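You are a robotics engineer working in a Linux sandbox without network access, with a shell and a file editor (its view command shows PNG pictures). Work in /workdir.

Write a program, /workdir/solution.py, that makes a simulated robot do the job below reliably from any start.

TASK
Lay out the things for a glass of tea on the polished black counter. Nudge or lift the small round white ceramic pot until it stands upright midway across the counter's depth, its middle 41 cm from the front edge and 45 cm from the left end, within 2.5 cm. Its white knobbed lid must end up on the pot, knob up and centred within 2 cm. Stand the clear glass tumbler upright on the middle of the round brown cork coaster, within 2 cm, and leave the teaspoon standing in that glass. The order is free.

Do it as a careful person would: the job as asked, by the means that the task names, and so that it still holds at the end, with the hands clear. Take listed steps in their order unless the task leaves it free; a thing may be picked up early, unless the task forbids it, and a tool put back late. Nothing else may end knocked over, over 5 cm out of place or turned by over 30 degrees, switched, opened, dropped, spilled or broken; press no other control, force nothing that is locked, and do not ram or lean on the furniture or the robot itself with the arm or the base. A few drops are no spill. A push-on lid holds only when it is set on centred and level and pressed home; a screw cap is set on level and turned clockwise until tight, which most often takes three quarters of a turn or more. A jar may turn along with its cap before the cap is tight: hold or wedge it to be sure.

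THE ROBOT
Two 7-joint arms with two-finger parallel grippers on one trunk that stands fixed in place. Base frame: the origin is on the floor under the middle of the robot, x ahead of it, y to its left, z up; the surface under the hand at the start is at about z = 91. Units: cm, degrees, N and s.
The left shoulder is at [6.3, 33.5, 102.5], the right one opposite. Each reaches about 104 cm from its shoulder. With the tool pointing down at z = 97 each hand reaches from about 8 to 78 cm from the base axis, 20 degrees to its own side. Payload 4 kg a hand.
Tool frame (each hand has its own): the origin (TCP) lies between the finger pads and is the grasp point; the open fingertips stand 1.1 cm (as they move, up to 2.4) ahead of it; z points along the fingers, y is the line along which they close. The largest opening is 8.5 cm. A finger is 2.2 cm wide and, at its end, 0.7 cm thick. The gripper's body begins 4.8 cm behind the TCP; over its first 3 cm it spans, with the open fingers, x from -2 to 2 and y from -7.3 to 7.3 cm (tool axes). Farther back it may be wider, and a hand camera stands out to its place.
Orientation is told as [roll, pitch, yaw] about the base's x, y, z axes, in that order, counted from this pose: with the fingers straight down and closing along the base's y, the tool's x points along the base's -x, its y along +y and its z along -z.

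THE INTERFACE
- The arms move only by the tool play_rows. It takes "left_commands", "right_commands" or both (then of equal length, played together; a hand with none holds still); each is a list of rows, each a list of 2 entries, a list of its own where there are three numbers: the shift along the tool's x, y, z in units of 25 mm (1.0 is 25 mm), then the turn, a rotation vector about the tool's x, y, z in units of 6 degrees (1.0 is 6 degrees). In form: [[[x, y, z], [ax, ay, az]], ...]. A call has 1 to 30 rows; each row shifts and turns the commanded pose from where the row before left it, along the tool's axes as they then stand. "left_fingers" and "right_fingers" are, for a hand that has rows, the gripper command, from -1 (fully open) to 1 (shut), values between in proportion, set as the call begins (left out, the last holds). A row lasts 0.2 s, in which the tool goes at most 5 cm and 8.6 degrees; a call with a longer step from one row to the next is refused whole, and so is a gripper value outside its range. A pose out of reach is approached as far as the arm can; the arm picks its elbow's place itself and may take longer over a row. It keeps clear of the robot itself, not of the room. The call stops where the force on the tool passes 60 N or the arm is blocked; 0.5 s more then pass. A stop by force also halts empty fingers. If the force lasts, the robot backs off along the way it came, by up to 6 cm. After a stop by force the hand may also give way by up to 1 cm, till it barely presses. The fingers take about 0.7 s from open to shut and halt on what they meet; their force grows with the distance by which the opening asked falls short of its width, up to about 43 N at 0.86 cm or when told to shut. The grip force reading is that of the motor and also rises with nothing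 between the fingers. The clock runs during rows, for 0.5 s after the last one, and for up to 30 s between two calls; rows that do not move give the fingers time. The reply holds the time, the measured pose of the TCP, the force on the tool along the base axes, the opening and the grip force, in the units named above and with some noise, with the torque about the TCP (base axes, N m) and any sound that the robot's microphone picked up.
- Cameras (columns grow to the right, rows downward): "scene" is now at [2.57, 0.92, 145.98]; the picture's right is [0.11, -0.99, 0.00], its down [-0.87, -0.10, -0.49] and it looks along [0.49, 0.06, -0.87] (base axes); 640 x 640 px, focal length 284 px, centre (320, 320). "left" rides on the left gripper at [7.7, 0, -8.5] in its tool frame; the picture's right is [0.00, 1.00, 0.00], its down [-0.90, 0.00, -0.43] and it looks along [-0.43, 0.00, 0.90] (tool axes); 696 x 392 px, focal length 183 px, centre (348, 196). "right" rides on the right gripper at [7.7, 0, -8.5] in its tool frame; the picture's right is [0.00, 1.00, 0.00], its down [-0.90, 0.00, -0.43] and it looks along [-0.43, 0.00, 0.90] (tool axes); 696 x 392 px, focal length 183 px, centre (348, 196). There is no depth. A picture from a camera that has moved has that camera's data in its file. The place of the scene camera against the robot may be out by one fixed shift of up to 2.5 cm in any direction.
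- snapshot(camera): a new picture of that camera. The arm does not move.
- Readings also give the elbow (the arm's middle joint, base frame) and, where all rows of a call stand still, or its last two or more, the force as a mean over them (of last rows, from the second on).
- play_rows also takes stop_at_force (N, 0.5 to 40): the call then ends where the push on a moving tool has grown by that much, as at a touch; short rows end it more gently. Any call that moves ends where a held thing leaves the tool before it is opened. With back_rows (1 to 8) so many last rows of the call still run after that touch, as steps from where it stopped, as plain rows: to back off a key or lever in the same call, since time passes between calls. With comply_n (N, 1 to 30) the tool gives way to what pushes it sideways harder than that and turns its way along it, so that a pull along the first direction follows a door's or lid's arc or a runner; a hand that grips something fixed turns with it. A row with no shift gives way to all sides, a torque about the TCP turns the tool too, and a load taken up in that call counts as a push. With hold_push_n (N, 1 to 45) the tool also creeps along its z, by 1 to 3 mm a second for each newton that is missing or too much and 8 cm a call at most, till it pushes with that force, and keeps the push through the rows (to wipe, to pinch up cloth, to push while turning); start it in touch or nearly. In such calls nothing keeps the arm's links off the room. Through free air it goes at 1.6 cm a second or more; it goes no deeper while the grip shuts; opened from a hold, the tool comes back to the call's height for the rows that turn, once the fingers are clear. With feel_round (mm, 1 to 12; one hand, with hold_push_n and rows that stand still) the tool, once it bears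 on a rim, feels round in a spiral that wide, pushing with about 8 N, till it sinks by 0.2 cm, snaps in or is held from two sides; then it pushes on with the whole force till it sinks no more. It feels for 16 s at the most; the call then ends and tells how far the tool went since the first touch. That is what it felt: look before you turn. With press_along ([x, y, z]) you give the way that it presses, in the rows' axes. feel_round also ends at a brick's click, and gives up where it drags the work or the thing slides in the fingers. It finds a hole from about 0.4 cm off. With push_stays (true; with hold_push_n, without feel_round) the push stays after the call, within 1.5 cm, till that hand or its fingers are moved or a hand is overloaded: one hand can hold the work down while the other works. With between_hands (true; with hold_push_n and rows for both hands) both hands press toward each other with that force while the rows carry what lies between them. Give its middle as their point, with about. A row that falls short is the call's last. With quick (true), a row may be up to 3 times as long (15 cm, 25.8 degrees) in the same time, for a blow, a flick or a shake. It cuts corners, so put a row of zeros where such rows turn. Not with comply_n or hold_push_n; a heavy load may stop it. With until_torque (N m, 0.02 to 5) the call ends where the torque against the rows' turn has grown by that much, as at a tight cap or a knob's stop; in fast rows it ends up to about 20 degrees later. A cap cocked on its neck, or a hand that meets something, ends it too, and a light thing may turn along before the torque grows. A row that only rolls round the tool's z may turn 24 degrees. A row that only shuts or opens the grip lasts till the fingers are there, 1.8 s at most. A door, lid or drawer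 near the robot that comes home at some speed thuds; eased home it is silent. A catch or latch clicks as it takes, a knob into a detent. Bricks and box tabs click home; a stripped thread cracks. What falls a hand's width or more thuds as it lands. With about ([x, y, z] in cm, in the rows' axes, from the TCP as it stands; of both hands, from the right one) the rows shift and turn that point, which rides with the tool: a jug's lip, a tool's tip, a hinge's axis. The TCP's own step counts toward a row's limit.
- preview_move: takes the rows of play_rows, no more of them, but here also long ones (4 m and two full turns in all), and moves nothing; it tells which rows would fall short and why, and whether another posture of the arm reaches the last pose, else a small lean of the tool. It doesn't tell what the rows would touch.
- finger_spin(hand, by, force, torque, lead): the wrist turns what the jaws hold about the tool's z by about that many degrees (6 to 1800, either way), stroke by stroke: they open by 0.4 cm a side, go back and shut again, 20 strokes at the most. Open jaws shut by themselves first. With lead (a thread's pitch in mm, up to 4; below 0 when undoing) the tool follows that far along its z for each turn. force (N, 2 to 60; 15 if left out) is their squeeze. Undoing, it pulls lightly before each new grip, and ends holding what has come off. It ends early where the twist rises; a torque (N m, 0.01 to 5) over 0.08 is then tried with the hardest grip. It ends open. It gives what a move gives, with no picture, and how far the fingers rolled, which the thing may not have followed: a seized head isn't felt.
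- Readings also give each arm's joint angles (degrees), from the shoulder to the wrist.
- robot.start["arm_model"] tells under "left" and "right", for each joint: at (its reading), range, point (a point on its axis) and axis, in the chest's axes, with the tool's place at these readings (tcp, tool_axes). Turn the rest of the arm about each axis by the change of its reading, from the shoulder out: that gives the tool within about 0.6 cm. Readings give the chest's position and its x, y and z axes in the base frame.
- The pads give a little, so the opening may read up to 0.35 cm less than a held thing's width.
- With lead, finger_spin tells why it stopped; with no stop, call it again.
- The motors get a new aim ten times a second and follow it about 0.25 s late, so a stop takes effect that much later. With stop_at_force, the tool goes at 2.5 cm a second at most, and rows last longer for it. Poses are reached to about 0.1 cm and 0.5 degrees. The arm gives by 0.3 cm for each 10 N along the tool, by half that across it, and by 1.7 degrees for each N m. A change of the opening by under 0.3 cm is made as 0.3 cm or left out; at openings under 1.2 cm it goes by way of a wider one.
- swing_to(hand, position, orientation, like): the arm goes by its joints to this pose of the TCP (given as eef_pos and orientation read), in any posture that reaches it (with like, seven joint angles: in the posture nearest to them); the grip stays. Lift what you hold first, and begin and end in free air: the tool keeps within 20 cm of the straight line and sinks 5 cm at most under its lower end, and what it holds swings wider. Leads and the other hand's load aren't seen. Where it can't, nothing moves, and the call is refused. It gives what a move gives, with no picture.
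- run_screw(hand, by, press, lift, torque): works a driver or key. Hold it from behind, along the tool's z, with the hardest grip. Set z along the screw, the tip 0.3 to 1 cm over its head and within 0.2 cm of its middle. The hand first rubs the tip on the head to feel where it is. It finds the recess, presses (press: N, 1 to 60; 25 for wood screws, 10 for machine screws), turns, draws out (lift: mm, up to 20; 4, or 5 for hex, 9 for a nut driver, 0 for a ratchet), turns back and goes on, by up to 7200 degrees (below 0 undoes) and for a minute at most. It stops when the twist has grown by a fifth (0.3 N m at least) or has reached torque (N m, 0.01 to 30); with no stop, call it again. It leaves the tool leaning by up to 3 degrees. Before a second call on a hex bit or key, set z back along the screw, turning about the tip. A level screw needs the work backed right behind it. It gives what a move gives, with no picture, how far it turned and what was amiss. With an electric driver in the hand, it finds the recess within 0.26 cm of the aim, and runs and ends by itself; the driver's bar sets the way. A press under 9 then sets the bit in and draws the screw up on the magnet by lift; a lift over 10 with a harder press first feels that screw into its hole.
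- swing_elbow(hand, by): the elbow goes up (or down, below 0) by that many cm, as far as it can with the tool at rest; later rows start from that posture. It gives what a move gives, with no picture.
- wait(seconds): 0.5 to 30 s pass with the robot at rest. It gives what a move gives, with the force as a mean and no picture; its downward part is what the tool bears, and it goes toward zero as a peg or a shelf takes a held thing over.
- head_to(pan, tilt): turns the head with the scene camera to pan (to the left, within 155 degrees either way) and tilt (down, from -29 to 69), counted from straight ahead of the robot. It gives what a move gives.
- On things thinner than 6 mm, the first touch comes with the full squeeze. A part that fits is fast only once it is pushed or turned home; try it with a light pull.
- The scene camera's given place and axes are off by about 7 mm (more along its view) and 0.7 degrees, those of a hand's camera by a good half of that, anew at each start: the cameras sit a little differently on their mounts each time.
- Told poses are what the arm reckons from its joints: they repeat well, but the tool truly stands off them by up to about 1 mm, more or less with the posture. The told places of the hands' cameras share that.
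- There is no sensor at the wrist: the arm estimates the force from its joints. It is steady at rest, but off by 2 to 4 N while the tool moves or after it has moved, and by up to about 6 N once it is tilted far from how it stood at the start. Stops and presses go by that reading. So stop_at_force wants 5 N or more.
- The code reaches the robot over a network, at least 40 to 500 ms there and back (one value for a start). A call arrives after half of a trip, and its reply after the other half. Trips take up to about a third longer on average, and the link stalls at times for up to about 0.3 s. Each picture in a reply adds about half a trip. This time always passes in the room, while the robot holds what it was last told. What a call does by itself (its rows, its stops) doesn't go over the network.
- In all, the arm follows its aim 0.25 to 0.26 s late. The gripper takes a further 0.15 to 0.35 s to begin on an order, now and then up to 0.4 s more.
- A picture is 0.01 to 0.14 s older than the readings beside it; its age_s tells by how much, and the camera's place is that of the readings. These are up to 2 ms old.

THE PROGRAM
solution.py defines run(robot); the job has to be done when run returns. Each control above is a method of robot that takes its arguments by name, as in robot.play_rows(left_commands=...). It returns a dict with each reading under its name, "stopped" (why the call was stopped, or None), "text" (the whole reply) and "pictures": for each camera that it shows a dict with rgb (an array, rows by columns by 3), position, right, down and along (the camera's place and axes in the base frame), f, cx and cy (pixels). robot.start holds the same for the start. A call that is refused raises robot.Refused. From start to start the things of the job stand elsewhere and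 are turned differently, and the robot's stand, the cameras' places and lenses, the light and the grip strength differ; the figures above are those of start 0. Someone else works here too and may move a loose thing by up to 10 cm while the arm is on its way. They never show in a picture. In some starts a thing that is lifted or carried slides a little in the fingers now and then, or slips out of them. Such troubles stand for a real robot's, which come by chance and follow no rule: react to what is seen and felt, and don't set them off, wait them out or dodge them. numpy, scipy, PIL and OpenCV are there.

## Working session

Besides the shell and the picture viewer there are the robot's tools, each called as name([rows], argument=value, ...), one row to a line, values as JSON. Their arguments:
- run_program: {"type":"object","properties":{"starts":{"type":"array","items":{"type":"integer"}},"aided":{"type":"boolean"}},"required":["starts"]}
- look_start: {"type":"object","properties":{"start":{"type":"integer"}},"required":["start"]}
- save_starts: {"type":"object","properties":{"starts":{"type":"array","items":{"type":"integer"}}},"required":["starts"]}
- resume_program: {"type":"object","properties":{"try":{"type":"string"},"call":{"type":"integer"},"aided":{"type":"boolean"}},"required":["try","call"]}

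Start 0 reads:
clock: 0.0
left_eef_pos: [45.71, 5.59, 118.1]
left_orientation: [-0.1, 0.0, 0.0]
left_ft_force: [0.0, 0.0, 0.0]
left_ft_torque: [0.0, 0.0, 0.0]
left_opening: 8.53
left_finger_force: 0.1
left_joint angles: [29.3, 25.8, -10.6, 48.7, 4.7, 105.8, 142.5]
left_elbow: [22.1, 24.6, 140.41]
right_eef_pos: [34.99, -29.9, 122.54]
right_orientation: [0.0, 0.1, 0.0]
right_ft_force: [0.0, 0.0, 0.0]
right_ft_torque: [0.0, 0.0, 0.0]
right_opening: 8.53
right_finger_force: 0.1
right_joint angles: [106.0, -20.5, 67.0, 76.2, 20.1, 110.9, 147.0]
right_elbow: [10.81, -46.41, 142.12]
chest position: [0.01, -0.01, 102.49]
chest axes: [[1.0, -0.0002, 0.0], [0.0002, 1.0, 0.0], [0.0, 0.0, 1.0]]
head pan, tilt: [6.4, 60.6]
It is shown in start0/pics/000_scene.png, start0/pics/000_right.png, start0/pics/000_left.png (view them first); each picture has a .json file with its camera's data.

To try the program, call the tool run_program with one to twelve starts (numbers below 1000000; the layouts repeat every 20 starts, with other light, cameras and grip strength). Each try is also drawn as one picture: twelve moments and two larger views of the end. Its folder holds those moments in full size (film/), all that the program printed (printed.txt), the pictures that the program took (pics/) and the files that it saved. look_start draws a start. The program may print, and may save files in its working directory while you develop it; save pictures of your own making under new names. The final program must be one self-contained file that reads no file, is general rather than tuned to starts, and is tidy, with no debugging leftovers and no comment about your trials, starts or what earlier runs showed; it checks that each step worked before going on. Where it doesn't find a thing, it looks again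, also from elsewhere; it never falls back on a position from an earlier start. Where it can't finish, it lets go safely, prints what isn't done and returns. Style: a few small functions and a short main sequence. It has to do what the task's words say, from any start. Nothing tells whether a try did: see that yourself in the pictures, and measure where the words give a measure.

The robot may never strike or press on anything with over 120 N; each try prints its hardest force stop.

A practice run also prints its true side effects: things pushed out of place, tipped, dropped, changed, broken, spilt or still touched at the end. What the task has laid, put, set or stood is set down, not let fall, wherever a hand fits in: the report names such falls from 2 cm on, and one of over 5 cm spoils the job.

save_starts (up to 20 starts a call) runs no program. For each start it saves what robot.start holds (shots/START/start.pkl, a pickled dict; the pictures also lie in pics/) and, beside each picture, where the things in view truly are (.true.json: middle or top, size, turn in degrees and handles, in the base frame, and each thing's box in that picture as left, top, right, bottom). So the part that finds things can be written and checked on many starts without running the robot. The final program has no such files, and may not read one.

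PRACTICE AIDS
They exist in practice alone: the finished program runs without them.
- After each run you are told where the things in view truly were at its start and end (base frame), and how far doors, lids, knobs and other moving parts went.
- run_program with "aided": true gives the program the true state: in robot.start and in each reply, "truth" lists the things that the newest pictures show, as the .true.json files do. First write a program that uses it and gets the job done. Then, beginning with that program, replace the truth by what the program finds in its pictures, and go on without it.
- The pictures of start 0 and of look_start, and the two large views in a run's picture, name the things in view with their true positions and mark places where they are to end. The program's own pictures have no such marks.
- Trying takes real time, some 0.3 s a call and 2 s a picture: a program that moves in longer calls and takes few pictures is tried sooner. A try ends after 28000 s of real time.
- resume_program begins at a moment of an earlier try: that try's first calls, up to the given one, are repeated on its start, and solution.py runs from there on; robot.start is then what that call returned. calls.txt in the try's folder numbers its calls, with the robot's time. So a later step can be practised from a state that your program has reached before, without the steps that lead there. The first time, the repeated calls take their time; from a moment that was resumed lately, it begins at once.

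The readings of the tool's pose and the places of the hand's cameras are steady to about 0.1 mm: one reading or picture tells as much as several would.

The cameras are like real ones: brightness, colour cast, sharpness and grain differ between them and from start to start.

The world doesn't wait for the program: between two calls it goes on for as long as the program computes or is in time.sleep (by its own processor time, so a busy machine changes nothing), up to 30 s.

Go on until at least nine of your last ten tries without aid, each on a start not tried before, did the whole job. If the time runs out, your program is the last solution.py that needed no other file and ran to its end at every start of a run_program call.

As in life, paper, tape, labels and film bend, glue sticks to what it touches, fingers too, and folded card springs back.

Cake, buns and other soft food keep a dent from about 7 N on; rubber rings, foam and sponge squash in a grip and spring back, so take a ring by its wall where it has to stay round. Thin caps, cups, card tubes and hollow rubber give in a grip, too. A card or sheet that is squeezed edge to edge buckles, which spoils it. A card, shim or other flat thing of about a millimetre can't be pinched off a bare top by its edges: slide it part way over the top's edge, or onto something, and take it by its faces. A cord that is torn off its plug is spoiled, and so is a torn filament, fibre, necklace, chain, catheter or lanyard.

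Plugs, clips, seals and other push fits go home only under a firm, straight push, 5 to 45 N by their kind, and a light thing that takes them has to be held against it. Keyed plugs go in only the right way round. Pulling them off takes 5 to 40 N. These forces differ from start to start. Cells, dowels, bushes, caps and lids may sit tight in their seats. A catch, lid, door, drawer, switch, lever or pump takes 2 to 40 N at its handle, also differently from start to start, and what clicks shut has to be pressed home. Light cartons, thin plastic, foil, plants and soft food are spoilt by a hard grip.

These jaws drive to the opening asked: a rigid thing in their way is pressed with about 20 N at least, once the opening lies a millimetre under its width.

```bash
cd /workdir; ls -laR . | head -50; cat start0/pics/*.json; nproc; python3 -c "import cv2, scipy, numpy; print(cv2.__version__, scipy.__version__, numpy.__version__)"; pip list 2>/dev/null
```

```text
.:
total 16
drwxr-xr-x  4 agent agent 4096 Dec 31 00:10 .
drwxr-xr-x 22 root  root  4096 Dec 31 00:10 ..
drwxr-xr-x  2 agent agent 4096 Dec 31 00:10 pics
drwxr-xr-x  3 agent agent 4096 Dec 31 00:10 start0

./pics:
total 8
drwxr-xr-x 2 agent agent 4096 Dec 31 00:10 .
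drwxr-xr-x 4 agent agent 4096 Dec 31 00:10 ..

./start0:
total 12
drwxr-xr-x 3 agent agent 4096 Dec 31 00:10 .
drwxr-xr-x 4 agent agent 4096 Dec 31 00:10 ..
drwxr-xr-x 2 agent agent 4096 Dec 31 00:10 pics

./start0/pics:
total 1520
drwxr-xr-x 2 agent agent   4096 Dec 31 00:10 .
drwxr-xr-x 3 agent agent   4096 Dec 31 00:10 ..
-rw-r--r-- 1 agent agent    190 Jan  1  1970 000_left.json
-rw-r--r-- 1 agent agent 465648 Jan  1  1970 000_left.png
-rw-r--r-- 1 agent agent    193 Jan  1  1970 000_right.json
-rw-r--r-- 1 agent agent 381821 Jan  1  1970 000_right.png
-rw-r--r-- 1 agent agent    192 Jan  1  1970 000_scene.json
-rw-r--r-- 1 agent agent 682875 Jan  1  1970 000_scene.png
{"position": [38.02, 5.57, 126.57], "right": [0.0013, 1.0, -0.0007], "down": [0.9028, -0.0009, 0.43], "along": [0.43, -0.0011, -0.9028], "f": 183.0, "cx": 348.0, "cy": 196.0, "age_s": 0.052}{"position": [27.27, -29.89, 131.06], "right": [0.0022, 1.0, 0.0008], "down": [0.9038, -0.0022, 0.428], "along": [0.428, -0.0003, -0.9038], "f": 183.0, "cx": 348.0, "cy": 196.0, "age_s": 0.047}{"position": [2.57, 0.92, 145.98], "right": [0.1119, -0.9937, 0.0], "down": [-0.8656, -0.0975, -0.4911], "along": [0.488, 0.055, -0.8711], "f": 284.0, "cx": 320.0, "cy": 320.0, "age_s": 0.034}2
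4.12.0 1.16.1 2.3.5
```

View /workdir/start0/pics/000_scene.png

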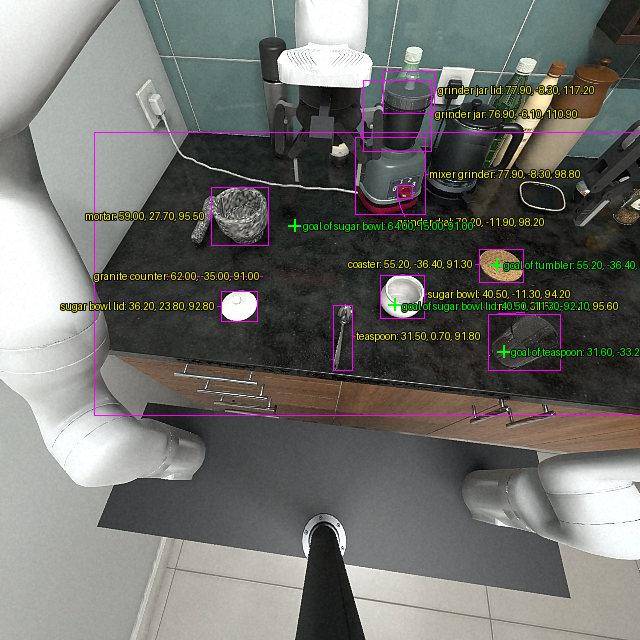

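View /workdir/start0/pics/000_right.png

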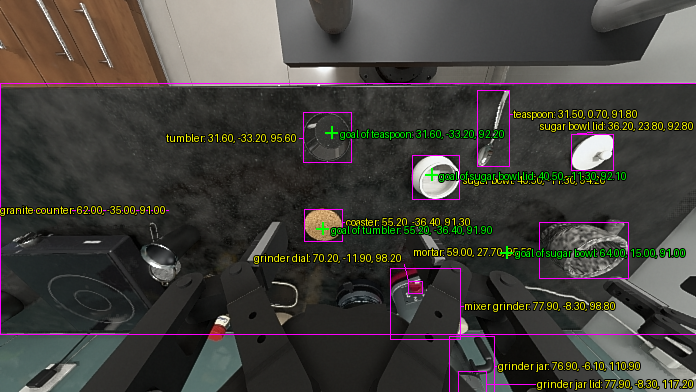

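View /workdir/start0/pics/000_left.png

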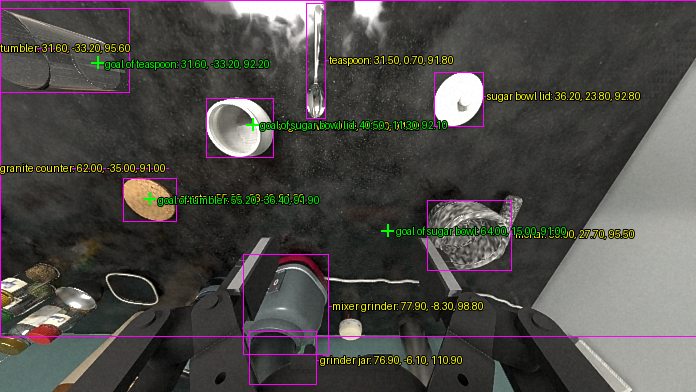

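save_starts(starts=[0,1,2,3,4,5,6,7,8,9,10,11,12,13,14,15,16,17,18,19])

```text
shots/0: start.pkl, pics/000_scene.true.json, pics/000_right.true.json, pics/000_left.true.json
shots/1: start.pkl, pics/000_scene.true.json, pics/000_right.true.json, pics/000_left.true.json
shots/2: start.pkl, pics/000_scene.true.json, pics/000_right.true.json, pics/000_left.true.json
shots/3: start.pkl, pics/000_scene.true.json, pics/000_right.true.json, pics/000_left.true.json
shots/4: start.pkl, pics/000_scene.true.json, pics/000_right.true.json, pics/000_left.true.json
shots/5: start.pkl, pics/000_scene.true.json, pics/000_right.true.json, pics/000_left.true.json
shots/6: start.pkl, pics/000_scene.true.json, pics/000_right.true.json, pics/000_left.true.json
shots/7: start.pkl, pics/000_scene.true.json, pics/000_right.true.json, pics/000_left.true.json
shots/8: start.pkl, pics/000_scene.true.json, pics/000_right.true.json, pics/000_left.true.json
shots/9: start.pkl, pics/000_scene.true.json, pics/000_right.true.json, pics/000_left.true.json
shots/10: start.pkl, pics/000_scene.true.json, pics/000_right.true.json, pics/000_left.true.json
shots/11: start.pkl, pics/000_scene.true.json, pics/000_right.true.json, pics/000_left.true.json
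shots/12: start.pkl, pics/000_scene.true.json, pics/000_right.true.json, pics/000_left.true.json
shots/13: start.pkl, pics/000_scene.true.json, pics/000_right.true.json, pics/000_left.true.json
shots/14: start.pkl, pics/000_scene.true.json, pics/000_right.true.json, pics/000_left.true.json
shots/15: start.pkl, pics/000_scene.true.json, pics/000_right.true.json, pics/000_left.true.json
shots/16: start.pkl, pics/000_scene.true.json, pics/000_right.true.json, pics/000_left.true.json
shots/17: start.pkl, pics/000_scene.true.json, pics/000_right.true.json, pics/000_left.true.json
shots/18: start.pkl, pics/000_scene.true.json, pics/000_right.true.json, pics/000_left.true.json
shots/19: start.pkl, pics/000_scene.true.json, pics/000_right.true.json, pics/000_left.true.json
```

```bash
cd /workdir; ls -R shots/0; cat shots/0/pics/000_scene.true.json; python3 -c "
import pickle
d=pickle.load(open('shots/0/start.pkl','rb'))
for k,v in d.items():
    if k=='pictures':
        for c,p in v.items(): print(c,{a:(b if a!='rgb' else b.shape) for a,b in p.items()})
    else: print(k,':',v)
"
```

```text
shots/0:
pics
start.pkl

shots/0/pics:
000_left.json
000_left.png
000_left.true.json
000_right.json
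000_right.png
000_right.true.json
000_scene.json
000_scene.png
000_scene.true.json
{"time_s": 0.0, "things": [{"name": "sugar bowl", "centre": [40.5, -11.3, 94.2], "size": [8.9, 8.9, 6.5], "yaw": 10.0, "tilt": 0, "foot_top_z": [91.0, 97.5], "box": [380, 275, 424, 318]}, {"name": "granite counter", "top": [62.0, -35.0, 91.0], "size": [180.0, 74.0], "yaw": -90.0, "box": [94, 132, 640, 415]}, {"name": "sugar bowl lid", "centre": [36.2, 23.8, 92.8], "size": [7.8, 7.8, 3.6], "yaw": -19.0, "tilt": 0, "foot_top_z": [91.0, 94.6], "handles": [[36.2, 23.8, 94.2]], "box": [221, 291, 257, 321]}, {"name": "tumbler", "centre": [31.6, -33.2, 95.6], "size": [8.0, 7.8, 9.2], "yaw": 14.0, "tilt": 0, "foot_top_z": [91.0, 100.2], "box": [488, 314, 560, 370]}, {"name": "coaster", "centre": [55.2, -36.4, 91.3], "size": [10.0, 10.0, 0.6], "yaw": -159.0, "tilt": 0, "foot_top_z": [91.0, 91.6], "box": [479, 249, 523, 282]}, {"name": "teaspoon", "centre": [31.5, 0.7, 91.8], "size": [14.9, 3.2, 1.5], "yaw": -5.0, "tilt": 0, "foot_top_z": [91.0, 92.5], "handles": [[29.4, 0.9, 91.7]], "box": [333, 305, 352, 370]}, {"name": "glass", "top": [31.6, -33.2, 92.2], "size": [4.9, 4.9], "yaw": 14.0}, {"name": "mortar", "centre": [59.0, 27.7, 95.5], "size": [13.0, 12.7, 9.0], "yaw": -90.0, "tilt": 0, "foot_top_z": [91.0, 100.0], "box": [211, 187, 268, 245]}, {"name": "grinder jar lid", "centre": [77.9, -8.3, 117.2], "size": [10.1, 10.1, 4.7], "yaw": 115.0, "tilt": 0, "foot_top_z": [114.8, 119.5], "box": [383, 71, 434, 113]}, {"name": "grinder jar", "centre": [76.9, -6.1, 110.9], "size": [13.9, 9.0, 11.8], "yaw": 115.0, "tilt": 0, "foot_top_z": [105.0, 116.8], "handles": [[74.4, -0.7, 110.9]], "box": [363, 80, 431, 151]}, {"name": "grinder dial", "centre": [70.2, -11.9, 98.2], "handles": [[69.5, -12.2, 98.2]],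 "moves": "turns", "axis": [0.91, 0.42, 0.0], "pivot": [70.8, -11.6, 98.2], "now": 0.0, "shut_open": [0.0, 144.0], "box": [397, 185, 412, 198]}, {"name": "mixer grinder", "centre": [77.9, -8.3, 98.8], "size": [15.9, 15.9, 15.6], "yaw": -65.0, "tilt": 0, "foot_top_z": [91.0, 106.6], "box": [355, 137, 425, 214]}]}stopped : None
text : clock: 0.0
left_eef_pos: [45.71, 5.59, 118.1]
left_orientation: [-0.1, 0.0, 0.0]
left_ft_force: [0.0, 0.0, 0.0]
left_ft_torque: [0.0, 0.0, 0.0]
left_opening: 8.53
left_finger_force: 0.1
left_joint angles: [29.3, 25.8, -10.6, 48.7, 4.7, 105.8, 142.5]
left_elbow: [22.1, 24.6, 140.41]
right_eef_pos: [34.99, -29.9, 122.54]
right_orientation: [0.0, 0.1, 0.0]
right_ft_force: [0.0, 0.0, 0.0]
right_ft_torque: [0.0, 0.0, 0.0]
right_opening: 8.53
right_finger_force: 0.1
right_joint angles: [106.0, -20.5, 67.0, 76.2, 20.1, 110.9, 147.0]
right_elbow: [10.81, -46.41, 142.12]
chest position: [0.01, -0.01, 102.49]
chest axes: [[1.0, -0.0002, 0.0], [0.0002, 1.0, 0.0], [0.0, 0.0, 1.0]]
head pan, tilt: [6.4, 60.6]
clock : 0.0
left_eef_pos : [45.71, 5.59, 118.1]
left_orientation : [-0.1, 0.0, 0.0]
left_ft_force : [0.0, 0.0, 0.0]
left_ft_torque : [0.0, 0.0, 0.0]
left_opening : 8.53
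left_finger_force : 0.1
left_joint angles : [29.3, 25.8, -10.6, 48.7, 4.7, 105.8, 142.5]
left_elbow : [22.1, 24.6, 140.41]
right_eef_pos : [34.99, -29.9, 122.54]
right_orientation : [0.0, 0.1, 0.0]
right_ft_force : [0.0, 0.0, 0.0]
right_ft_torque : [0.0, 0.0, 0.0]
right_opening : 8.53
right_finger_force : 0.1
right_joint angles : [106.0, -20.5, 67.0, 76.2, 20.1, 110.9, 147.0]
right_elbow : [10.81, -46.41, 142.12]
chest position : [0.01, -0.01, 102.49]
chest axes : [[1.0, -0.0002, 0.0], [0.0002, 1.0, 0.0], [0.0, 0.0, 1.0]]
head pan, tilt : [6.4, 60.6]
scene {'position': array([  2.57,   0.92, 145.98]), 'right': array([ 0.1119, -0.9937,  0.    ]), 'down': array([-0.8656, -0.0975, -0.4911]), 'along': array([ 0.488 ,  0.055 , -0.8711]), 'f': 284.0, 'cx': 320.0, 'cy': 320.0, 'age_s': 0.034, 'rgb': (640, 640, 3)}
right {'position': array([ 27.27, -29.89, 131.06]), 'right': array([2.2e-03, 1.0e+00, 8.0e-04]), 'down': array([ 0.9038, -0.0022,  0.428 ]), 'along': array([ 4.280e-01, -3.000e-04, -9.038e-01]), 'f': 183.0, 'cx': 348.0, 'cy': 196.0, 'age_s': 0.047, 'rgb': (392, 696, 3)}
left {'position': array([ 38.02,   5.57, 126.57]), 'right': array([ 1.3e-03,  1.0e+00, -7.0e-04]), 'down': array([ 9.028e-01, -9.000e-04,  4.300e-01]), 'along': array([ 0.43  , -0.0011, -0.9028]), 'f': 183.0, 'cx': 348.0, 'cy': 196.0, 'age_s': 0.052, 'rgb': (392, 696, 3)}
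arm_model : {'left': {'at': [29.27, 25.77, -10.57, 48.73, 4.7, 105.79, 142.48], 'range': [[-175.0, 175.0], [-126.0, 126.0], [-175.0, 175.0], [2.0, 145.0], [-175.0, 175.0], [-117.0, 117.0], [-175.0, 175.0]], 'point': [[6.0, 33.0, -12.84], [6.26, 33.47, 0.0], [14.55, 29.55, 18.95], [22.13, 24.59, 37.94], [37.64, 11.88, 43.68], [45.71, 5.66, 46.57], [45.71, 5.63, 29.83]], 'axis': [[0.0, 0.0, -1.0], [0.4889, 0.8723, 0.0], [0.3792, -0.2126, 0.9006], [0.6247, 0.7768, -0.0797], [0.7632, -0.5858, 0.2729], [0.6091, 0.7931, -0.0008], [0.0002, -0.0012, -1.0]], 'slides': [False, False, False, False, False, False, False], 'tcp': [45.71, 5.61, 15.62], 'tool_axes': [[-1.0, 0.0, -0.0002], [0.0, 1.0, -0.0012], [0.0002, -0.0012, -1.0]]}, 'right': {'at': [105.99, -20.47, 67.0, 76.23, 20.08, 110.95, 147.01], 'range': [[-175.0, 175.0], [-126.0, 126.0], [-175.0, 175.0], [2.0, 145.0], [-175.0, 175.0], [-117.0, 117.0], [-175.0, 175.0]], 'point': [[6.0, -33.0, -12.84], [6.52, -32.85, 0.0], [9.16, -39.75, 19.71], [10.79, -46.36, 39.62], [26.75, -35.31, 47.24], [35.05, -29.92, 51.01], [35.01, -29.91, 34.27]], 'axis': [[0.0, 0.0, 1.0], [-0.9613, -0.2755, 0.0], [-0.0963, 0.3362, -0.9369], [-0.6131, 0.7214, 0.3219], [-0.7845, -0.508, -0.3557], [-0.5439, 0.8392, 0.0011], [0.0022, 0.0001, 1.0]], 'slides': [False, False, False, False, False, False, False], 'tcp': [34.98, -29.91, 20.06], 'tool_axes': [[-1.0, 0.0007, 0.0022], [0.0007, 1.0, -0.0001], [-0.0022, -0.0001, -1.0]]}}
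```

```bash
cd /workdir; cat > /tmp/m.py <<'E'
import pickle,numpy as np,cv2
for cam in ['scene']:
  for g in range(5):
    ims=[]
    for s in range(g*4,g*4+4):
        d=pickle.load(open(f'shots/{s}/start.pkl','rb'))
        im=d['pictures'][cam]['rgb'][:,:,::-1].copy()
        cv2.putText(im,str(s),(10,630),0,1,(0,0,255),2)
        ims.append(im)
    cv2.imwrite(f'pics/m_{cam}_{g}.png',np.vstack([np.hstack(ims[:2]),np.hstack(ims[2:])]))
E
python3 /tmp/m.py
```

```text
(no output)
```

View /workdir/pics/m_scene_0.png

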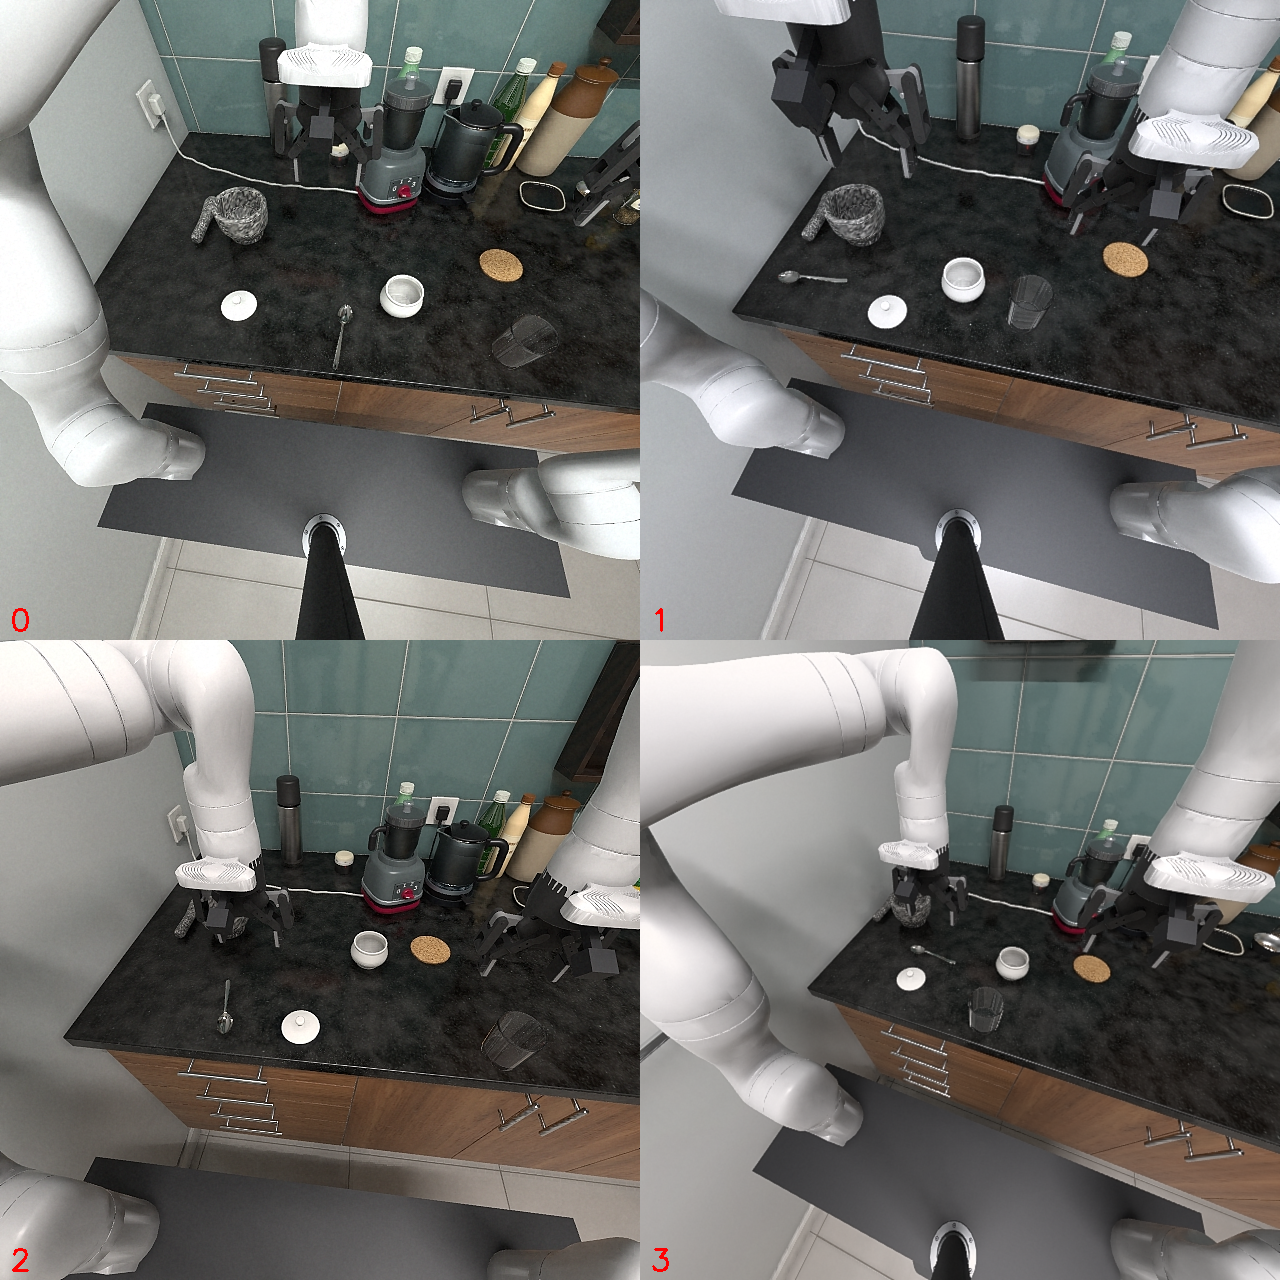

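View /workdir/pics/m_scene_1.png

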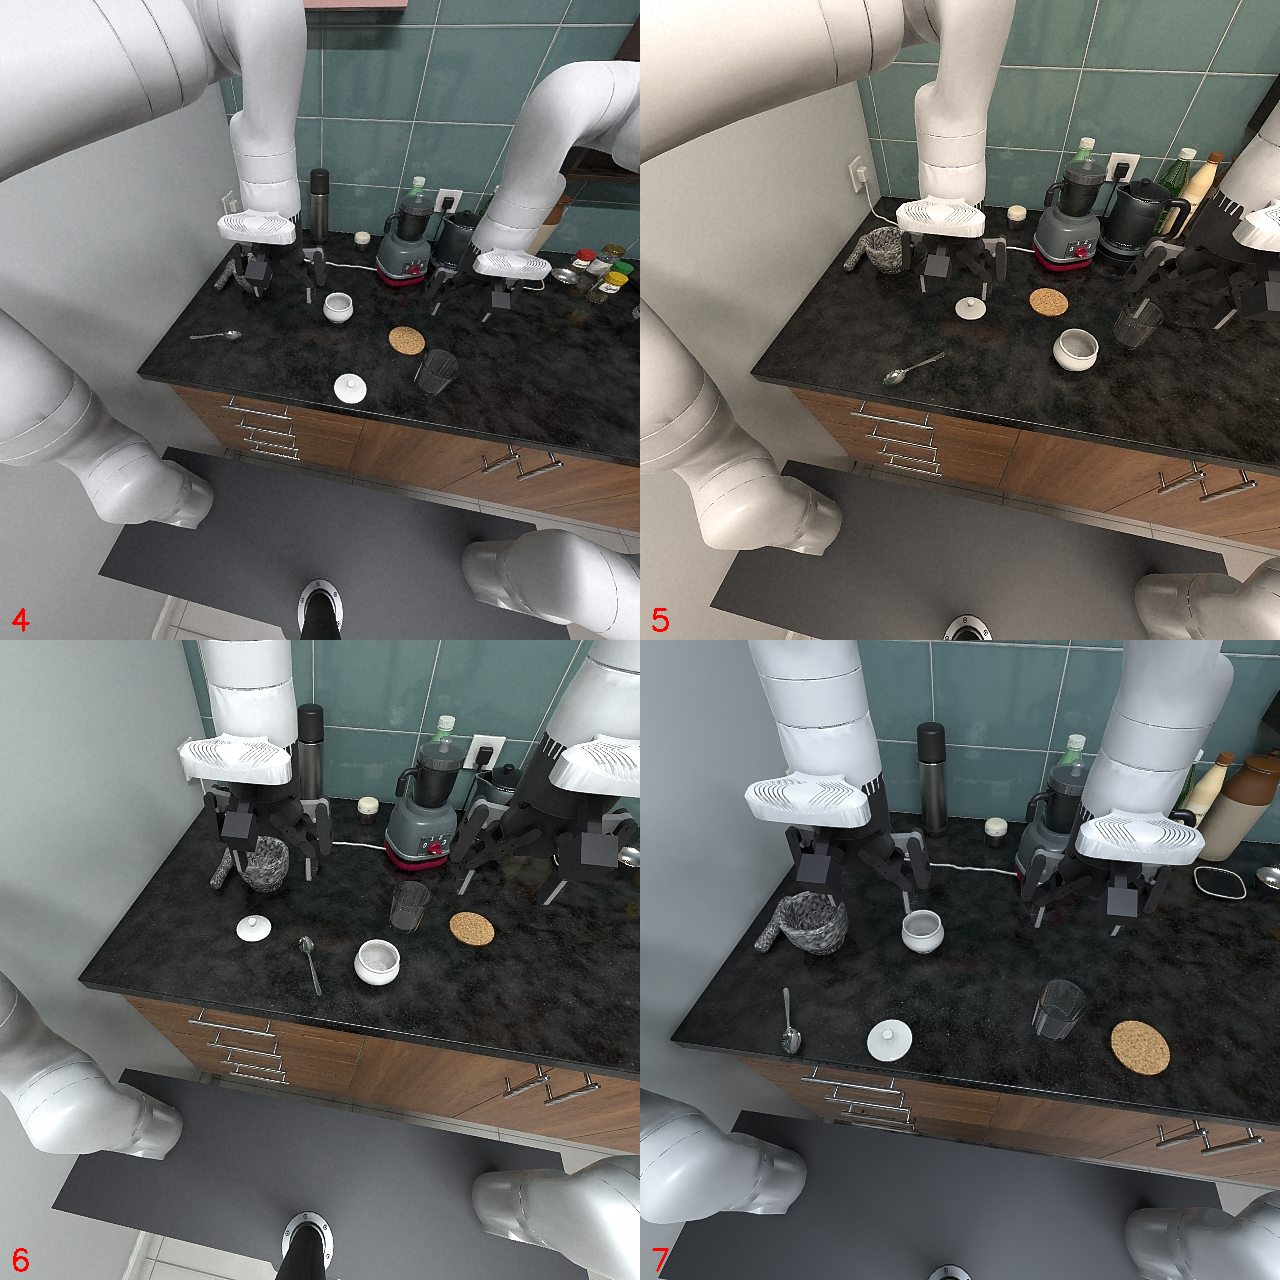

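```bash
cd /workdir; cat > /tmp/t.py <<'E'
import pickle,json
for s in range(20):
    d=pickle.load(open(f'shots/{s}/start.pkl','rb'))
    T={}
    for c in ['scene','left','right']:
        for t in json.load(open(f'shots/{s}/pics/000_{c}.true.json'))['things']: T[t['name']]=t
    print(s,d['left_eef_pos'],d['left_orientation'],d['right_eef_pos'],d['right_orientation'],d['head pan, tilt'],d['chest position'],[ (p['f']) for p in d['pictures'].values()])
    for n,t in T.items():
        if n in('glass','grinder dial','grinder jar','grinder jar lid'):continue
        print('    ',n,t.get('centre',t.get('top')),t.get('size'),t.get('yaw'),t.get('tilt',''),t.get('handles',''))
E
python3 /tmp/t.py
```

```text
0 [45.71, 5.59, 118.1] [-0.1, 0.0, 0.0] [34.99, -29.9, 122.54] [0.0, 0.1, 0.0] [6.4, 60.6] [0.01, -0.01, 102.49] [284.0, 183.0, 183.0]
     sugar bowl [40.5, -11.3, 94.2] [8.9, 8.9, 6.5] 10.0 0 
     granite counter [62.0, -35.0, 91.0] [180.0, 74.0] -90.0  
     sugar bowl lid [36.2, 23.8, 92.8] [7.8, 7.8, 3.6] -19.0 0 [[36.2, 23.8, 94.2]]
     tumbler [31.6, -33.2, 95.6] [8.0, 7.8, 9.2] 14.0 0 
     coaster [55.2, -36.4, 91.3] [10.0, 10.0, 0.6] -159.0 0 
     teaspoon [31.5, 0.7, 91.8] [14.9, 3.2, 1.5] -5.0 0 [[29.4, 0.9, 91.7]]
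     mortar [59.0, 27.7, 95.5] [13.0, 12.7, 9.0] -90.0 0 
     mixer grinder [77.9, -8.3, 98.8] [15.9, 15.9, 15.6] -65.0 0 
1 [32.45, 19.0, 123.25] [-0.3, -0.1, 0.0] [35.76, -11.56, 115.67] [0.0, 0.0, 0.0] [12.7, 60.6] [0.0, -0.02, 102.5] [302.3, 183.0, 183.0]
     sugar bowl [38.5, 8.8, 94.2] [8.9, 8.9, 6.5] 167.0 0 
     granite counter [62.0, -40.0, 91.0] [180.0, 74.0] -90.0  
     sugar bowl lid [29.7, 22.7, 92.8] [7.8, 7.8, 3.6] 97.0 0 [[29.7, 22.7, 94.2]]
     tumbler [34.8, -4.6, 95.6] [8.0, 7.8, 9.2] -165.0 0 
     coaster [55.3, -25.7, 91.3] [10.0, 10.0, 0.6] 24.0 0 
     teaspoon [34.2, 41.5, 91.8] [14.9, 3.2, 1.5] 101.0 0 [[34.6, 39.5, 91.7]]
     mortar [49.9, 36.0, 95.5] [13.0, 12.7, 9.0] -90.0 0 
2 [43.48, 15.11, 113.04] [0.0, -0.1, -0.2] [38.63, -24.87, 115.4] [0.1, 0.0, 0.1] [5.3, 47.1] [0.0, -0.0, 102.48] [310.0, 183.0, 183.0]
     sugar bowl [61.1, -6.7, 94.2] [8.9, 8.9, 6.5] -163.0 0 
     granite counter [72.0, -40.0, 91.0] [180.0, 74.0] -90.0  
     sugar bowl lid [40.2, 7.1, 92.8] [7.8, 7.8, 3.6] -14.0 0 [[40.2, 7.1, 94.2]]
     tumbler [38.8, -32.6, 95.6] [8.0, 7.8, 9.2] -2.0 0 
     coaster [66.6, -22.8, 91.3] [10.0, 10.0, 0.6] -125.0 0 
     teaspoon [43.9, 24.0, 91.8] [14.9, 3.2, 1.5] -165.0 0 [[45.9, 24.5, 91.7]]
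     mortar [69.0, 31.2, 95.5] [13.0, 12.7, 9.0] -90.0 0 
     top drawer [57.2, 24.0, 77.9] None None  [[32.7, 24.0, 79.7]]
     pestle [71.0, 42.7, 92.9] [15.1, 3.9, 3.9] -2.0 0 [[68.0, 42.8, 92.6]]
3 [40.85, 21.12, 115.3] [0.0, 0.0, 0.0] [35.73, -11.72, 120.82] [0.0, 0.0, 0.0] [18.9, 47.8] [0.0, 0.03, 102.47] [254.0, 183.0, 183.0]
     sugar bowl [51.9, 3.4, 94.2] [8.9, 8.9, 6.5] -142.0 0 
     granite counter [67.0, -40.0, 91.0] [180.0, 74.0] -90.0  
     sugar bowl lid [39.8, 28.9, 92.8] [7.8, 7.8, 3.6] 144.0 0 [[39.8, 28.9, 94.2]]
     tumbler [34.2, 6.5, 95.6] [8.0, 7.8, 9.2] -13.0 0 
     coaster [61.1, -18.6, 91.3] [10.0, 10.0, 0.6] 76.0 0 
     teaspoon [50.3, 27.0, 91.8] [14.9, 3.2, 1.5] 88.0 0 [[50.2, 24.9, 91.7]]
     mortar [64.0, 40.1, 95.5] [13.0, 12.7, 9.0] -90.0 0 
     top drawer [52.2, 24.0, 77.9] None None  [[27.7, 24.0, 79.7]]
4 [34.92, 13.96, 118.87] [0.0, 0.1, 0.0] [41.86, -18.83, 113.07] [0.1, 0.0, 0.1] [11.0, 47.3] [0.01, 0.01, 102.5] [253.1, 183.0, 183.0]
     sugar bowl [57.1, 5.9, 94.2] [8.9, 8.9, 6.5] 173.0 0 
     granite counter [67.0, -40.0, 91.0] [180.0, 74.0] -90.0  
     sugar bowl lid [33.1, -0.4, 92.8] [7.8, 7.8, 3.6] 174.0 0 [[33.1, -0.4, 94.2]]
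     tumbler [38.4, -19.7, 95.6] [8.0, 7.8, 9.2] 83.0 0 
     coaster [51.2, -14.8, 91.3] [10.0, 10.0, 0.6] 46.0 0 
     teaspoon [42.5, 39.4, 91.8] [14.9, 3.2, 1.5] -79.0 0 [[42.1, 41.4, 91.7]]
     mixer grinder [82.9, -13.2, 98.8] [15.9, 15.9, 15.6] -65.0 0 
     kettle switch [79.3, -34.8, 94.8] None None  [[78.9, -35.0, 95.2]]
5 [36.25, 10.01, 116.61] [0.0, -0.2, -0.1] [32.63, -18.73, 120.48] [0.0, 0.0, 0.0] [10.0, 48.8] [0.01, 0.01, 102.49] [298.4, 183.0, 183.0]
     sugar bowl [44.4, -14.5, 94.2] [8.9, 8.9, 6.5] 145.0 0 
     granite counter [67.0, -40.0, 91.0] [180.0, 74.0] -90.0  
     sugar bowl lid [55.3, 10.1, 92.8] [7.8, 7.8, 3.6] -55.0 0 [[55.3, 10.1, 94.2]]
     tumbler [53.3, -28.0, 95.6] [8.0, 7.8, 9.2] 7.0 0 
     coaster [61.9, -9.7, 91.3] [10.0, 10.0, 0.6] 6.0 0 
     teaspoon [35.7, 19.0, 91.8] [14.9, 3.2, 1.5] 134.0 0 [[37.1, 17.5, 91.7]]
     top drawer [52.2, 24.0, 77.9] None None  [[27.7, 24.0, 79.7]]
6 [35.82, 11.45, 119.51] [0.0, 0.0, -0.1] [33.93, -16.27, 121.89] [0.0, 0.0, -0.2] [10.1, 54.9] [-0.0, 0.0, 102.47] [314.3, 183.0, 183.0]
     sugar bowl [40.4, -5.4, 94.2] [8.9, 8.9, 6.5] -57.0 0 
     granite counter [67.0, -40.0, 91.0] [180.0, 74.0] -90.0  
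     sugar bowl lid [47.3, 22.7, 92.8] [7.8, 7.8, 3.6] 37.0 0 [[47.3, 22.7, 94.2]]
     tumbler [55.9, -11.0, 95.6] [8.0, 7.8, 9.2] -127.0 0 
     coaster [56.7, -26.6, 91.3] [10.0, 10.0, 0.6] -144.0 0 
     teaspoon [39.9, 7.9, 91.8] [14.9, 3.2, 1.5] 24.0 0 [[38.0, 7.0, 91.7]]
     mortar [64.0, 24.6, 95.5] [13.0, 12.7, 9.0] -90.0 0 
7 [34.44, 15.12, 119.28] [0.0, 0.0, 0.0] [36.24, -10.12, 117.44] [0.0, 0.0, 0.0] [8.1, 53.2] [0.01, -0.0, 102.49] [331.0, 183.0, 183.0]
     sugar bowl [51.5, 14.2, 94.2] [8.9, 8.9, 6.5] -17.0 0 
     granite counter [62.0, -40.0, 91.0] [180.0, 74.0] -90.0  
     sugar bowl lid [28.1, 15.6, 92.8] [7.8, 7.8, 3.6] -179.0 0 [[28.1, 15.6, 94.2]]
     tumbler [35.5, -12.9, 95.6] [8.0, 7.8, 9.2] -120.0 0 
     coaster [33.2, -28.5, 91.3] [10.0, 10.0, 0.6] -35.0 0 
     teaspoon [29.7, 35.1, 91.8] [14.9, 3.2, 1.5] -149.0 0 [[31.5, 36.2, 91.7]]
     mortar [49.2, 36.0, 95.5] [13.0, 12.7, 9.0] -90.0 0 
     top drawer [47.2, 24.0, 77.9] None None  [[22.7, 24.0, 79.7]]
8 [33.59, 16.98, 121.37] [0.0, 0.0, 0.0] [34.34, -15.3, 116.35] [0.0, 0.0, 0.0] [7.6, 59.5] [0.01, -0.0, 102.47] [307.9, 183.0, 183.0]
     sugar bowl [33.1, 5.5, 94.2] [8.9, 8.9, 6.5] -74.0 0 
     granite counter [62.0, -35.0, 91.0] [180.0, 74.0] -90.0  
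     sugar bowl lid [47.7, 19.4, 92.8] [7.8, 7.8, 3.6] 169.0 0 [[47.7, 19.4, 94.2]]
     tumbler [27.1, -28.7, 95.6] [8.0, 7.8, 9.2] 125.0 0 
     coaster [47.2, -18.0, 91.3] [10.0, 10.0, 0.6] 147.0 0 
     teaspoon [31.6, 33.3, 91.8] [14.9, 3.2, 1.5] -70.0 0 [[30.9, 35.3, 91.7]]
     mortar [50.6, 41.0, 95.5] [13.0, 12.7, 9.0] -90.0 0 
9 [44.19, 12.67, 113.09] [0.0, 0.1, 0.0] [32.58, -18.74, 120.92] [0.0, 0.0, 0.0] [3.7, 46.8] [-0.01, -0.0, 102.49] [296.6, 183.0, 183.0]
     sugar bowl [53.3, 9.3, 94.2] [8.9, 8.9, 6.5] -140.0 0 
     granite counter [67.0, -40.0, 91.0] [180.0, 74.0] -90.0  
     sugar bowl lid [33.0, -4.5, 92.8] [7.8, 7.8, 3.6] 94.0 0 [[33.0, -4.5, 94.2]]
     tumbler [45.2, -5.8, 95.6] [8.0, 7.8, 9.2] 167.0 0 
     coaster [46.7, -42.0, 91.3] [10.0, 10.0, 0.6] 78.0 0 
     teaspoon [36.6, 22.8, 91.8] [14.9, 3.2, 1.5] -99.0 0 [[36.9, 24.8, 91.7]]
     mortar [64.0, 27.2, 95.5] [13.0, 12.7, 9.0] -90.0 0 
     top drawer [52.2, 24.0, 77.9] None None  [[27.7, 24.0, 79.7]]
     pestle [66.0, 38.7, 92.9] [15.1, 3.9, 3.9] -2.0 0 [[63.0, 38.8, 92.6]]
10 [41.09, 20.68, 113.11] [0.0, 0.0, 0.0] [36.12, -10.61, 115.81] [0.0, 0.0, -0.1] [5.0, 52.8] [0.01, 0.01, 102.47] [251.0, 183.0, 183.0]
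     sugar bowl [41.5, 9.5, 94.2] [8.9, 8.9, 6.5] -169.0 0 
     granite counter [72.0, -35.0, 91.0] [180.0, 74.0] -90.0  
     sugar bowl lid [48.8, 34.5, 92.8] [7.8, 7.8, 3.6] 119.0 0 [[48.8, 34.5, 94.2]]
     tumbler [44.7, -33.8, 95.6] [8.0, 7.8, 9.2] 94.0 0 
     coaster [51.2, -3.3, 91.3] [10.0, 10.0, 0.6] 74.0 0 
     teaspoon [55.8, 20.1, 91.8] [14.9, 3.2, 1.5] 162.0 0 [[57.8, 19.5, 91.7]]
     mortar [69.0, 35.9, 95.5] [13.0, 12.7, 9.0] -90.0 0 
     top drawer [57.2, 29.0, 77.9] None None  [[32.7, 29.0, 79.7]]
11 [33.81, 16.5, 118.58] [0.0, 0.0, 0.0] [34.25, -15.56, 121.56] [0.0, 0.0, 0.0] [11.3, 56.6] [-0.01, 0.0, 102.47] [323.2, 183.0, 183.0]
     sugar bowl [51.6, 16.4, 94.2] [8.9, 8.9, 6.5] 83.0 0 
     granite counter [67.0, -40.0, 91.0] [180.0, 74.0] -90.0  
     sugar bowl lid [34.9, -2.8, 92.8] [7.8, 7.8, 3.6] 173.0 0 [[34.9, -2.8, 94.2]]
     tumbler [47.5, -7.4, 95.6] [8.0, 7.8, 9.2] -136.0 0 
     coaster [54.2, -26.2, 91.3] [10.0, 10.0, 0.6] -50.0 0 
     teaspoon [37.6, 26.1, 91.8] [14.9, 3.2, 1.5] 166.0 0 [[39.6, 25.6, 91.7]]
     mortar [53.1, 36.0, 95.5] [13.0, 12.7, 9.0] -90.0 0 
12 [34.97, 13.95, 120.39] [0.0, 0.0, 0.0] [42.99, -16.26, 113.07] [0.0, 0.0, -0.1] [11.2, 40.9] [-0.01, -0.01, 102.49] [317.5, 183.0, 183.0]
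     sugar bowl [56.5, 1.1, 94.2] [8.9, 8.9, 6.5] -90.0 0 
     granite counter [77.0, -40.0, 91.0] [180.0, 74.0] -90.0  
     sugar bowl lid [59.2, 17.5, 92.8] [7.8, 7.8, 3.6] 152.0 0 [[59.2, 17.5, 94.2]]
     tumbler [53.2, -23.6, 95.6] [8.0, 7.8, 9.2] 15.0 0 
     coaster [69.1, -13.4, 91.3] [10.0, 10.0, 0.6] -44.0 0 
     teaspoon [41.6, 43.6, 91.8] [14.9, 3.2, 1.5] -90.0 0 [[41.6, 45.7, 91.7]]
     mortar [64.0, 36.0, 95.5] [13.0, 12.7, 9.0] -90.0 0 
13 [37.02, 6.76, 117.1] [0.0, 0.0, 0.0] [35.06, -29.75, 118.8] [0.0, 0.0, 0.0] [5.1, 50.7] [0.02, 0.0, 102.48] [304.9, 183.0, 183.0]
     sugar bowl [66.4, -10.6, 94.2] [8.9, 8.9, 6.5] 179.0 0 
     granite counter [67.0, -40.0, 91.0] [180.0, 74.0] -90.0  
     sugar bowl lid [39.2, 0.9, 92.8] [7.8, 7.8, 3.6] -177.0 0 [[39.2, 0.9, 94.2]]
     tumbler [49.4, -39.4, 95.6] [8.0, 7.8, 9.2] -96.0 0 
     coaster [39.0, -20.4, 91.3] [10.0, 10.0, 0.6] -166.0 0 
     teaspoon [40.3, 20.3, 91.8] [14.9, 3.2, 1.5] -80.0 0 [[39.9, 22.3, 91.7]]
     mortar [64.0, 23.2, 95.5] [13.0, 12.7, 9.0] -90.0 0 
14 [41.57, 19.67, 113.11] [0.0, 0.0, 0.0] [35.65, -12.04, 118.21] [0.0, 0.0, -0.1] [12.4, 50.0] [-0.01, -0.01, 102.5] [294.1, 183.0, 183.0]
     sugar bowl [56.7, -11.6, 94.2] [8.9, 8.9, 6.5] 28.0 0 
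     granite counter [72.0, -35.0, 91.0] [180.0, 74.0] -90.0  
     sugar bowl lid [37.6, 26.8, 92.8] [7.8, 7.8, 3.6] 125.0 0 [[37.6, 26.8, 94.2]]
     tumbler [36.9, -5.4, 95.6] [8.0, 7.8, 9.2] -46.0 0 
     coaster [77.4, -33.1, 91.3] [10.0, 10.0, 0.6] -11.0 0 
     teaspoon [51.8, 37.6, 91.8] [14.9, 3.2, 1.5] 107.0 0 [[52.4, 35.6, 91.7]]
     mortar [69.0, 30.8, 95.5] [13.0, 12.7, 9.0] -90.0 0 
     top drawer [57.2, 29.0, 77.9] None None  [[32.7, 29.0, 79.7]]
     pestle [71.0, 42.3, 92.9] [15.1, 3.9, 3.9] -2.0 0 [[68.0, 42.4, 92.6]]
15 [44.32, 12.23, 113.11] [0.0, 0.0, 0.0] [40.08, -22.48, 115.88] [0.1, 0.0, 0.1] [2.4, 39.7] [0.0, -0.01, 102.47] [314.7, 183.0, 183.0]
     sugar bowl [69.0, -4.9, 94.2] [8.9, 8.9, 6.5] -90.0 0 
     granite counter [72.0, -40.0, 91.0] [180.0, 74.0] -90.0  
     sugar bowl lid [50.1, 10.0, 92.8] [7.8, 7.8, 3.6] -86.0 0 [[50.1, 10.0, 94.2]]
     tumbler [51.9, -42.1, 95.6] [8.0, 7.8, 9.2] 167.0 0 
     coaster [44.3, -27.7, 91.3] [10.0, 10.0, 0.6] 86.0 0 
     teaspoon [63.5, 12.2, 91.8] [14.9, 3.2, 1.5] 62.0 0 [[62.5, 10.3, 91.7]]
     mortar [69.0, 28.7, 95.5] [13.0, 12.7, 9.0] -90.0 0 
     top drawer [57.2, 24.0, 77.9] None None  [[32.7, 24.0, 79.7]]
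     pestle [71.0, 40.2, 92.9] [15.1, 3.9, 3.9] -2.0 0 [[68.0, 40.3, 92.6]]
16 [35.29, 13.04, 116.39] [0.0, 0.0, 0.0] [40.41, -21.92, 113.16] [0.1, -0.1, 0.0] [7.7, 47.3] [-0.01, 0.01, 102.49] [315.3, 183.0, 183.0]
     sugar bowl [51.0, -5.3, 94.2] [8.9, 8.9, 6.5] -40.0 0 
     granite counter [72.0, -35.0, 91.0] [180.0, 74.0] -90.0  
     sugar bowl lid [64.6, 2.6, 92.8] [7.8, 7.8, 3.6] 90.0 0 [[64.6, 2.6, 94.2]]
     tumbler [50.3, -32.7, 95.6] [8.0, 7.8, 9.2] -131.0 0 
     coaster [65.5, -28.8, 91.3] [10.0, 10.0, 0.6] 147.0 0 
     teaspoon [38.1, 26.1, 91.8] [14.9, 3.2, 1.5] -77.0 0 [[37.6, 28.1, 91.7]]
     mortar [69.0, 32.2, 95.5] [13.0, 12.7, 9.0] -90.0 0 
17 [42.88, 16.52, 113.15] [-0.1, -0.1, 0.0] [33.12, -17.85, 118.69] [0.0, -0.1, 0.0] [6.0, 42.6] [0.0, 0.0, 102.48] [275.5, 183.0, 183.0]
     sugar bowl [57.4, 14.3, 94.2] [8.9, 8.9, 6.5] 143.0 0 
     granite counter [67.0, -40.0, 91.0] [180.0, 74.0] -90.0  
     sugar bowl lid [39.2, -2.7, 92.8] [7.8, 7.8, 3.6] 73.0 0 [[39.2, -2.7, 94.2]]
     tumbler [41.0, -33.1, 95.6] [8.0, 7.8, 9.2] 97.0 0 
     coaster [61.3, -29.3, 91.3] [10.0, 10.0, 0.6] -5.0 0 
     teaspoon [32.6, 25.1, 91.8] [14.9, 3.2, 1.5] -103.0 0 [[33.1, 27.1, 91.7]]
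     top drawer [52.2, 24.0, 77.9] None None  [[27.7, 24.0, 79.7]]
     mortar [69.3, 36.0, 95.5] [13.0, 12.7, 9.0] -90.0 0 
18 [42.11, 18.49, 113.1] [0.0, 0.0, 0.0] [39.45, -23.7, 113.14] [0.1, -0.2, 0.0] [5.9, 50.7] [-0.02, -0.02, 102.49] [271.4, 183.0, 183.0]
     sugar bowl [61.7, 13.3, 94.2] [8.9, 8.9, 6.5] -156.0 0 
     granite counter [67.0, -40.0, 91.0] [180.0, 74.0] -90.0  
     sugar bowl lid [42.7, -4.6, 92.8] [7.8, 7.8, 3.6] 103.0 0 [[42.7, -4.6, 94.2]]
     tumbler [40.0, -29.0, 95.6] [8.0, 7.8, 9.2] -147.0 0 
     coaster [56.9, -32.7, 91.3] [10.0, 10.0, 0.6] 124.0 0 
     teaspoon [40.7, 36.4, 91.8] [14.9, 3.2, 1.5] 5.0 0 [[38.6, 36.2, 91.7]]
     mortar [56.2, 36.0, 95.5] [13.0, 12.7, 9.0] -90.0 0 
     top drawer [52.2, 24.0, 77.9] None None  [[27.7, 24.0, 79.7]]
     pestle [58.2, 47.5, 92.9] [15.1, 3.9, 3.9] -2.0 0 [[55.2, 47.6, 92.6]]
19 [35.16, 13.41, 115.43] [-0.1, 0.0, 0.0] [33.84, -16.46, 121.75] [-0.1, 0.1, -0.1] [4.3, 55.0] [-0.0, 0.01, 102.5] [276.5, 183.0, 183.0]
     sugar bowl [58.8, 16.6, 94.2] [8.9, 8.9, 6.5] 73.0 0 
     granite counter [67.0, -40.0, 91.0] [180.0, 74.0] -90.0  
     sugar bowl lid [41.2, 18.5, 92.8] [7.8, 7.8, 3.6] 175.0 0 [[41.2, 18.5, 94.2]]
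     tumbler [42.2, -36.1, 95.6] [8.0, 7.8, 9.2] -110.0 0 
     coaster [60.8, -30.8, 91.3] [10.0, 10.0, 0.6] 89.0 0 
     teaspoon [37.1, 39.2, 91.8] [14.9, 3.2, 1.5] 70.0 0 [[36.4, 37.2, 91.7]]
     mortar [55.9, 36.0, 95.5] [13.0, 12.7, 9.0] -90.0 0 
     top drawer [52.2, 24.0, 77.9] None None  [[27.7, 24.0, 79.7]]
```

look_start(start=2)

```text
clock: 0.0
left_eef_pos: [43.48, 15.11, 113.04]
left_orientation: [0.0, -0.1, -0.2]
left_ft_force: [0.0, 0.0, 0.0]
left_ft_torque: [0.0, 0.0, 0.0]
left_opening: 8.53
left_finger_force: 0.0
left_joint angles: [4.5, 16.2, -29.6, 74.1, 8.0, 91.7, 147.2]
left_elbow: [17.4, 32.69, 142.99]
right_eef_pos: [38.63, -24.87, 115.4]
right_orientation: [0.1, 0.0, 0.1]
right_ft_force: [0.0, 0.0, 0.0]
right_ft_torque: [0.0, 0.0, 0.0]
right_opening: 8.53
right_finger_force: 0.1
right_joint angles: [-42.4, 9.6, -66.8, 82.1, 8.8, 93.9, 156.6]
right_elbow: [10.11, -38.01, 144.09]
chest position: [0.0, -0.0, 102.48]
chest axes: [[1.0, 0.0, 0.0], [0.0, 1.0, 0.0], [0.0, 0.0, 1.0]]
head pan, tilt: [5.3, 47.1]
pictures: runs/002_start2/pics/000_scene.png, runs/002_start2/pics/000_right.png, runs/002_start2/pics/000_left.png
```

look_start(start=12)

```text
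clock: 0.0
left_eef_pos: [34.97, 13.95, 120.39]
left_orientation: [0.0, 0.0, 0.0]
left_ft_force: [0.0, 0.0, 0.0]
left_ft_torque: [0.0, 0.0, 0.0]
left_opening: 8.53
left_finger_force: 0.0
left_joint angles: [34.1, 5.4, 1.2, 71.7, -0.1, 102.9, 147.0]
left_elbow: [9.6, 31.19, 144.42]
right_eef_pos: [42.99, -16.26, 113.07]
right_orientation: [0.0, 0.0, -0.1]
right_ft_force: [0.0, 0.0, 0.0]
right_ft_torque: [0.0, 0.0, 0.0]
right_opening: 8.53
right_finger_force: 0.0
right_joint angles: [0.8, 15.2, -32.3, 75.7, 8.1, 91.4, 147.9]
right_elbow: [16.7, -33.5, 143.2]
chest position: [-0.01, -0.01, 102.49]
chest axes: [[1.0, -0.0002, 0.0], [0.0002, 1.0, 0.0], [0.0, 0.0, 1.0]]
head pan, tilt: [11.2, 40.9]
pictures: runs/003_start12/pics/000_scene.png, runs/003_start12/pics/000_right.png, runs/003_start12/pics/000_left.png
```

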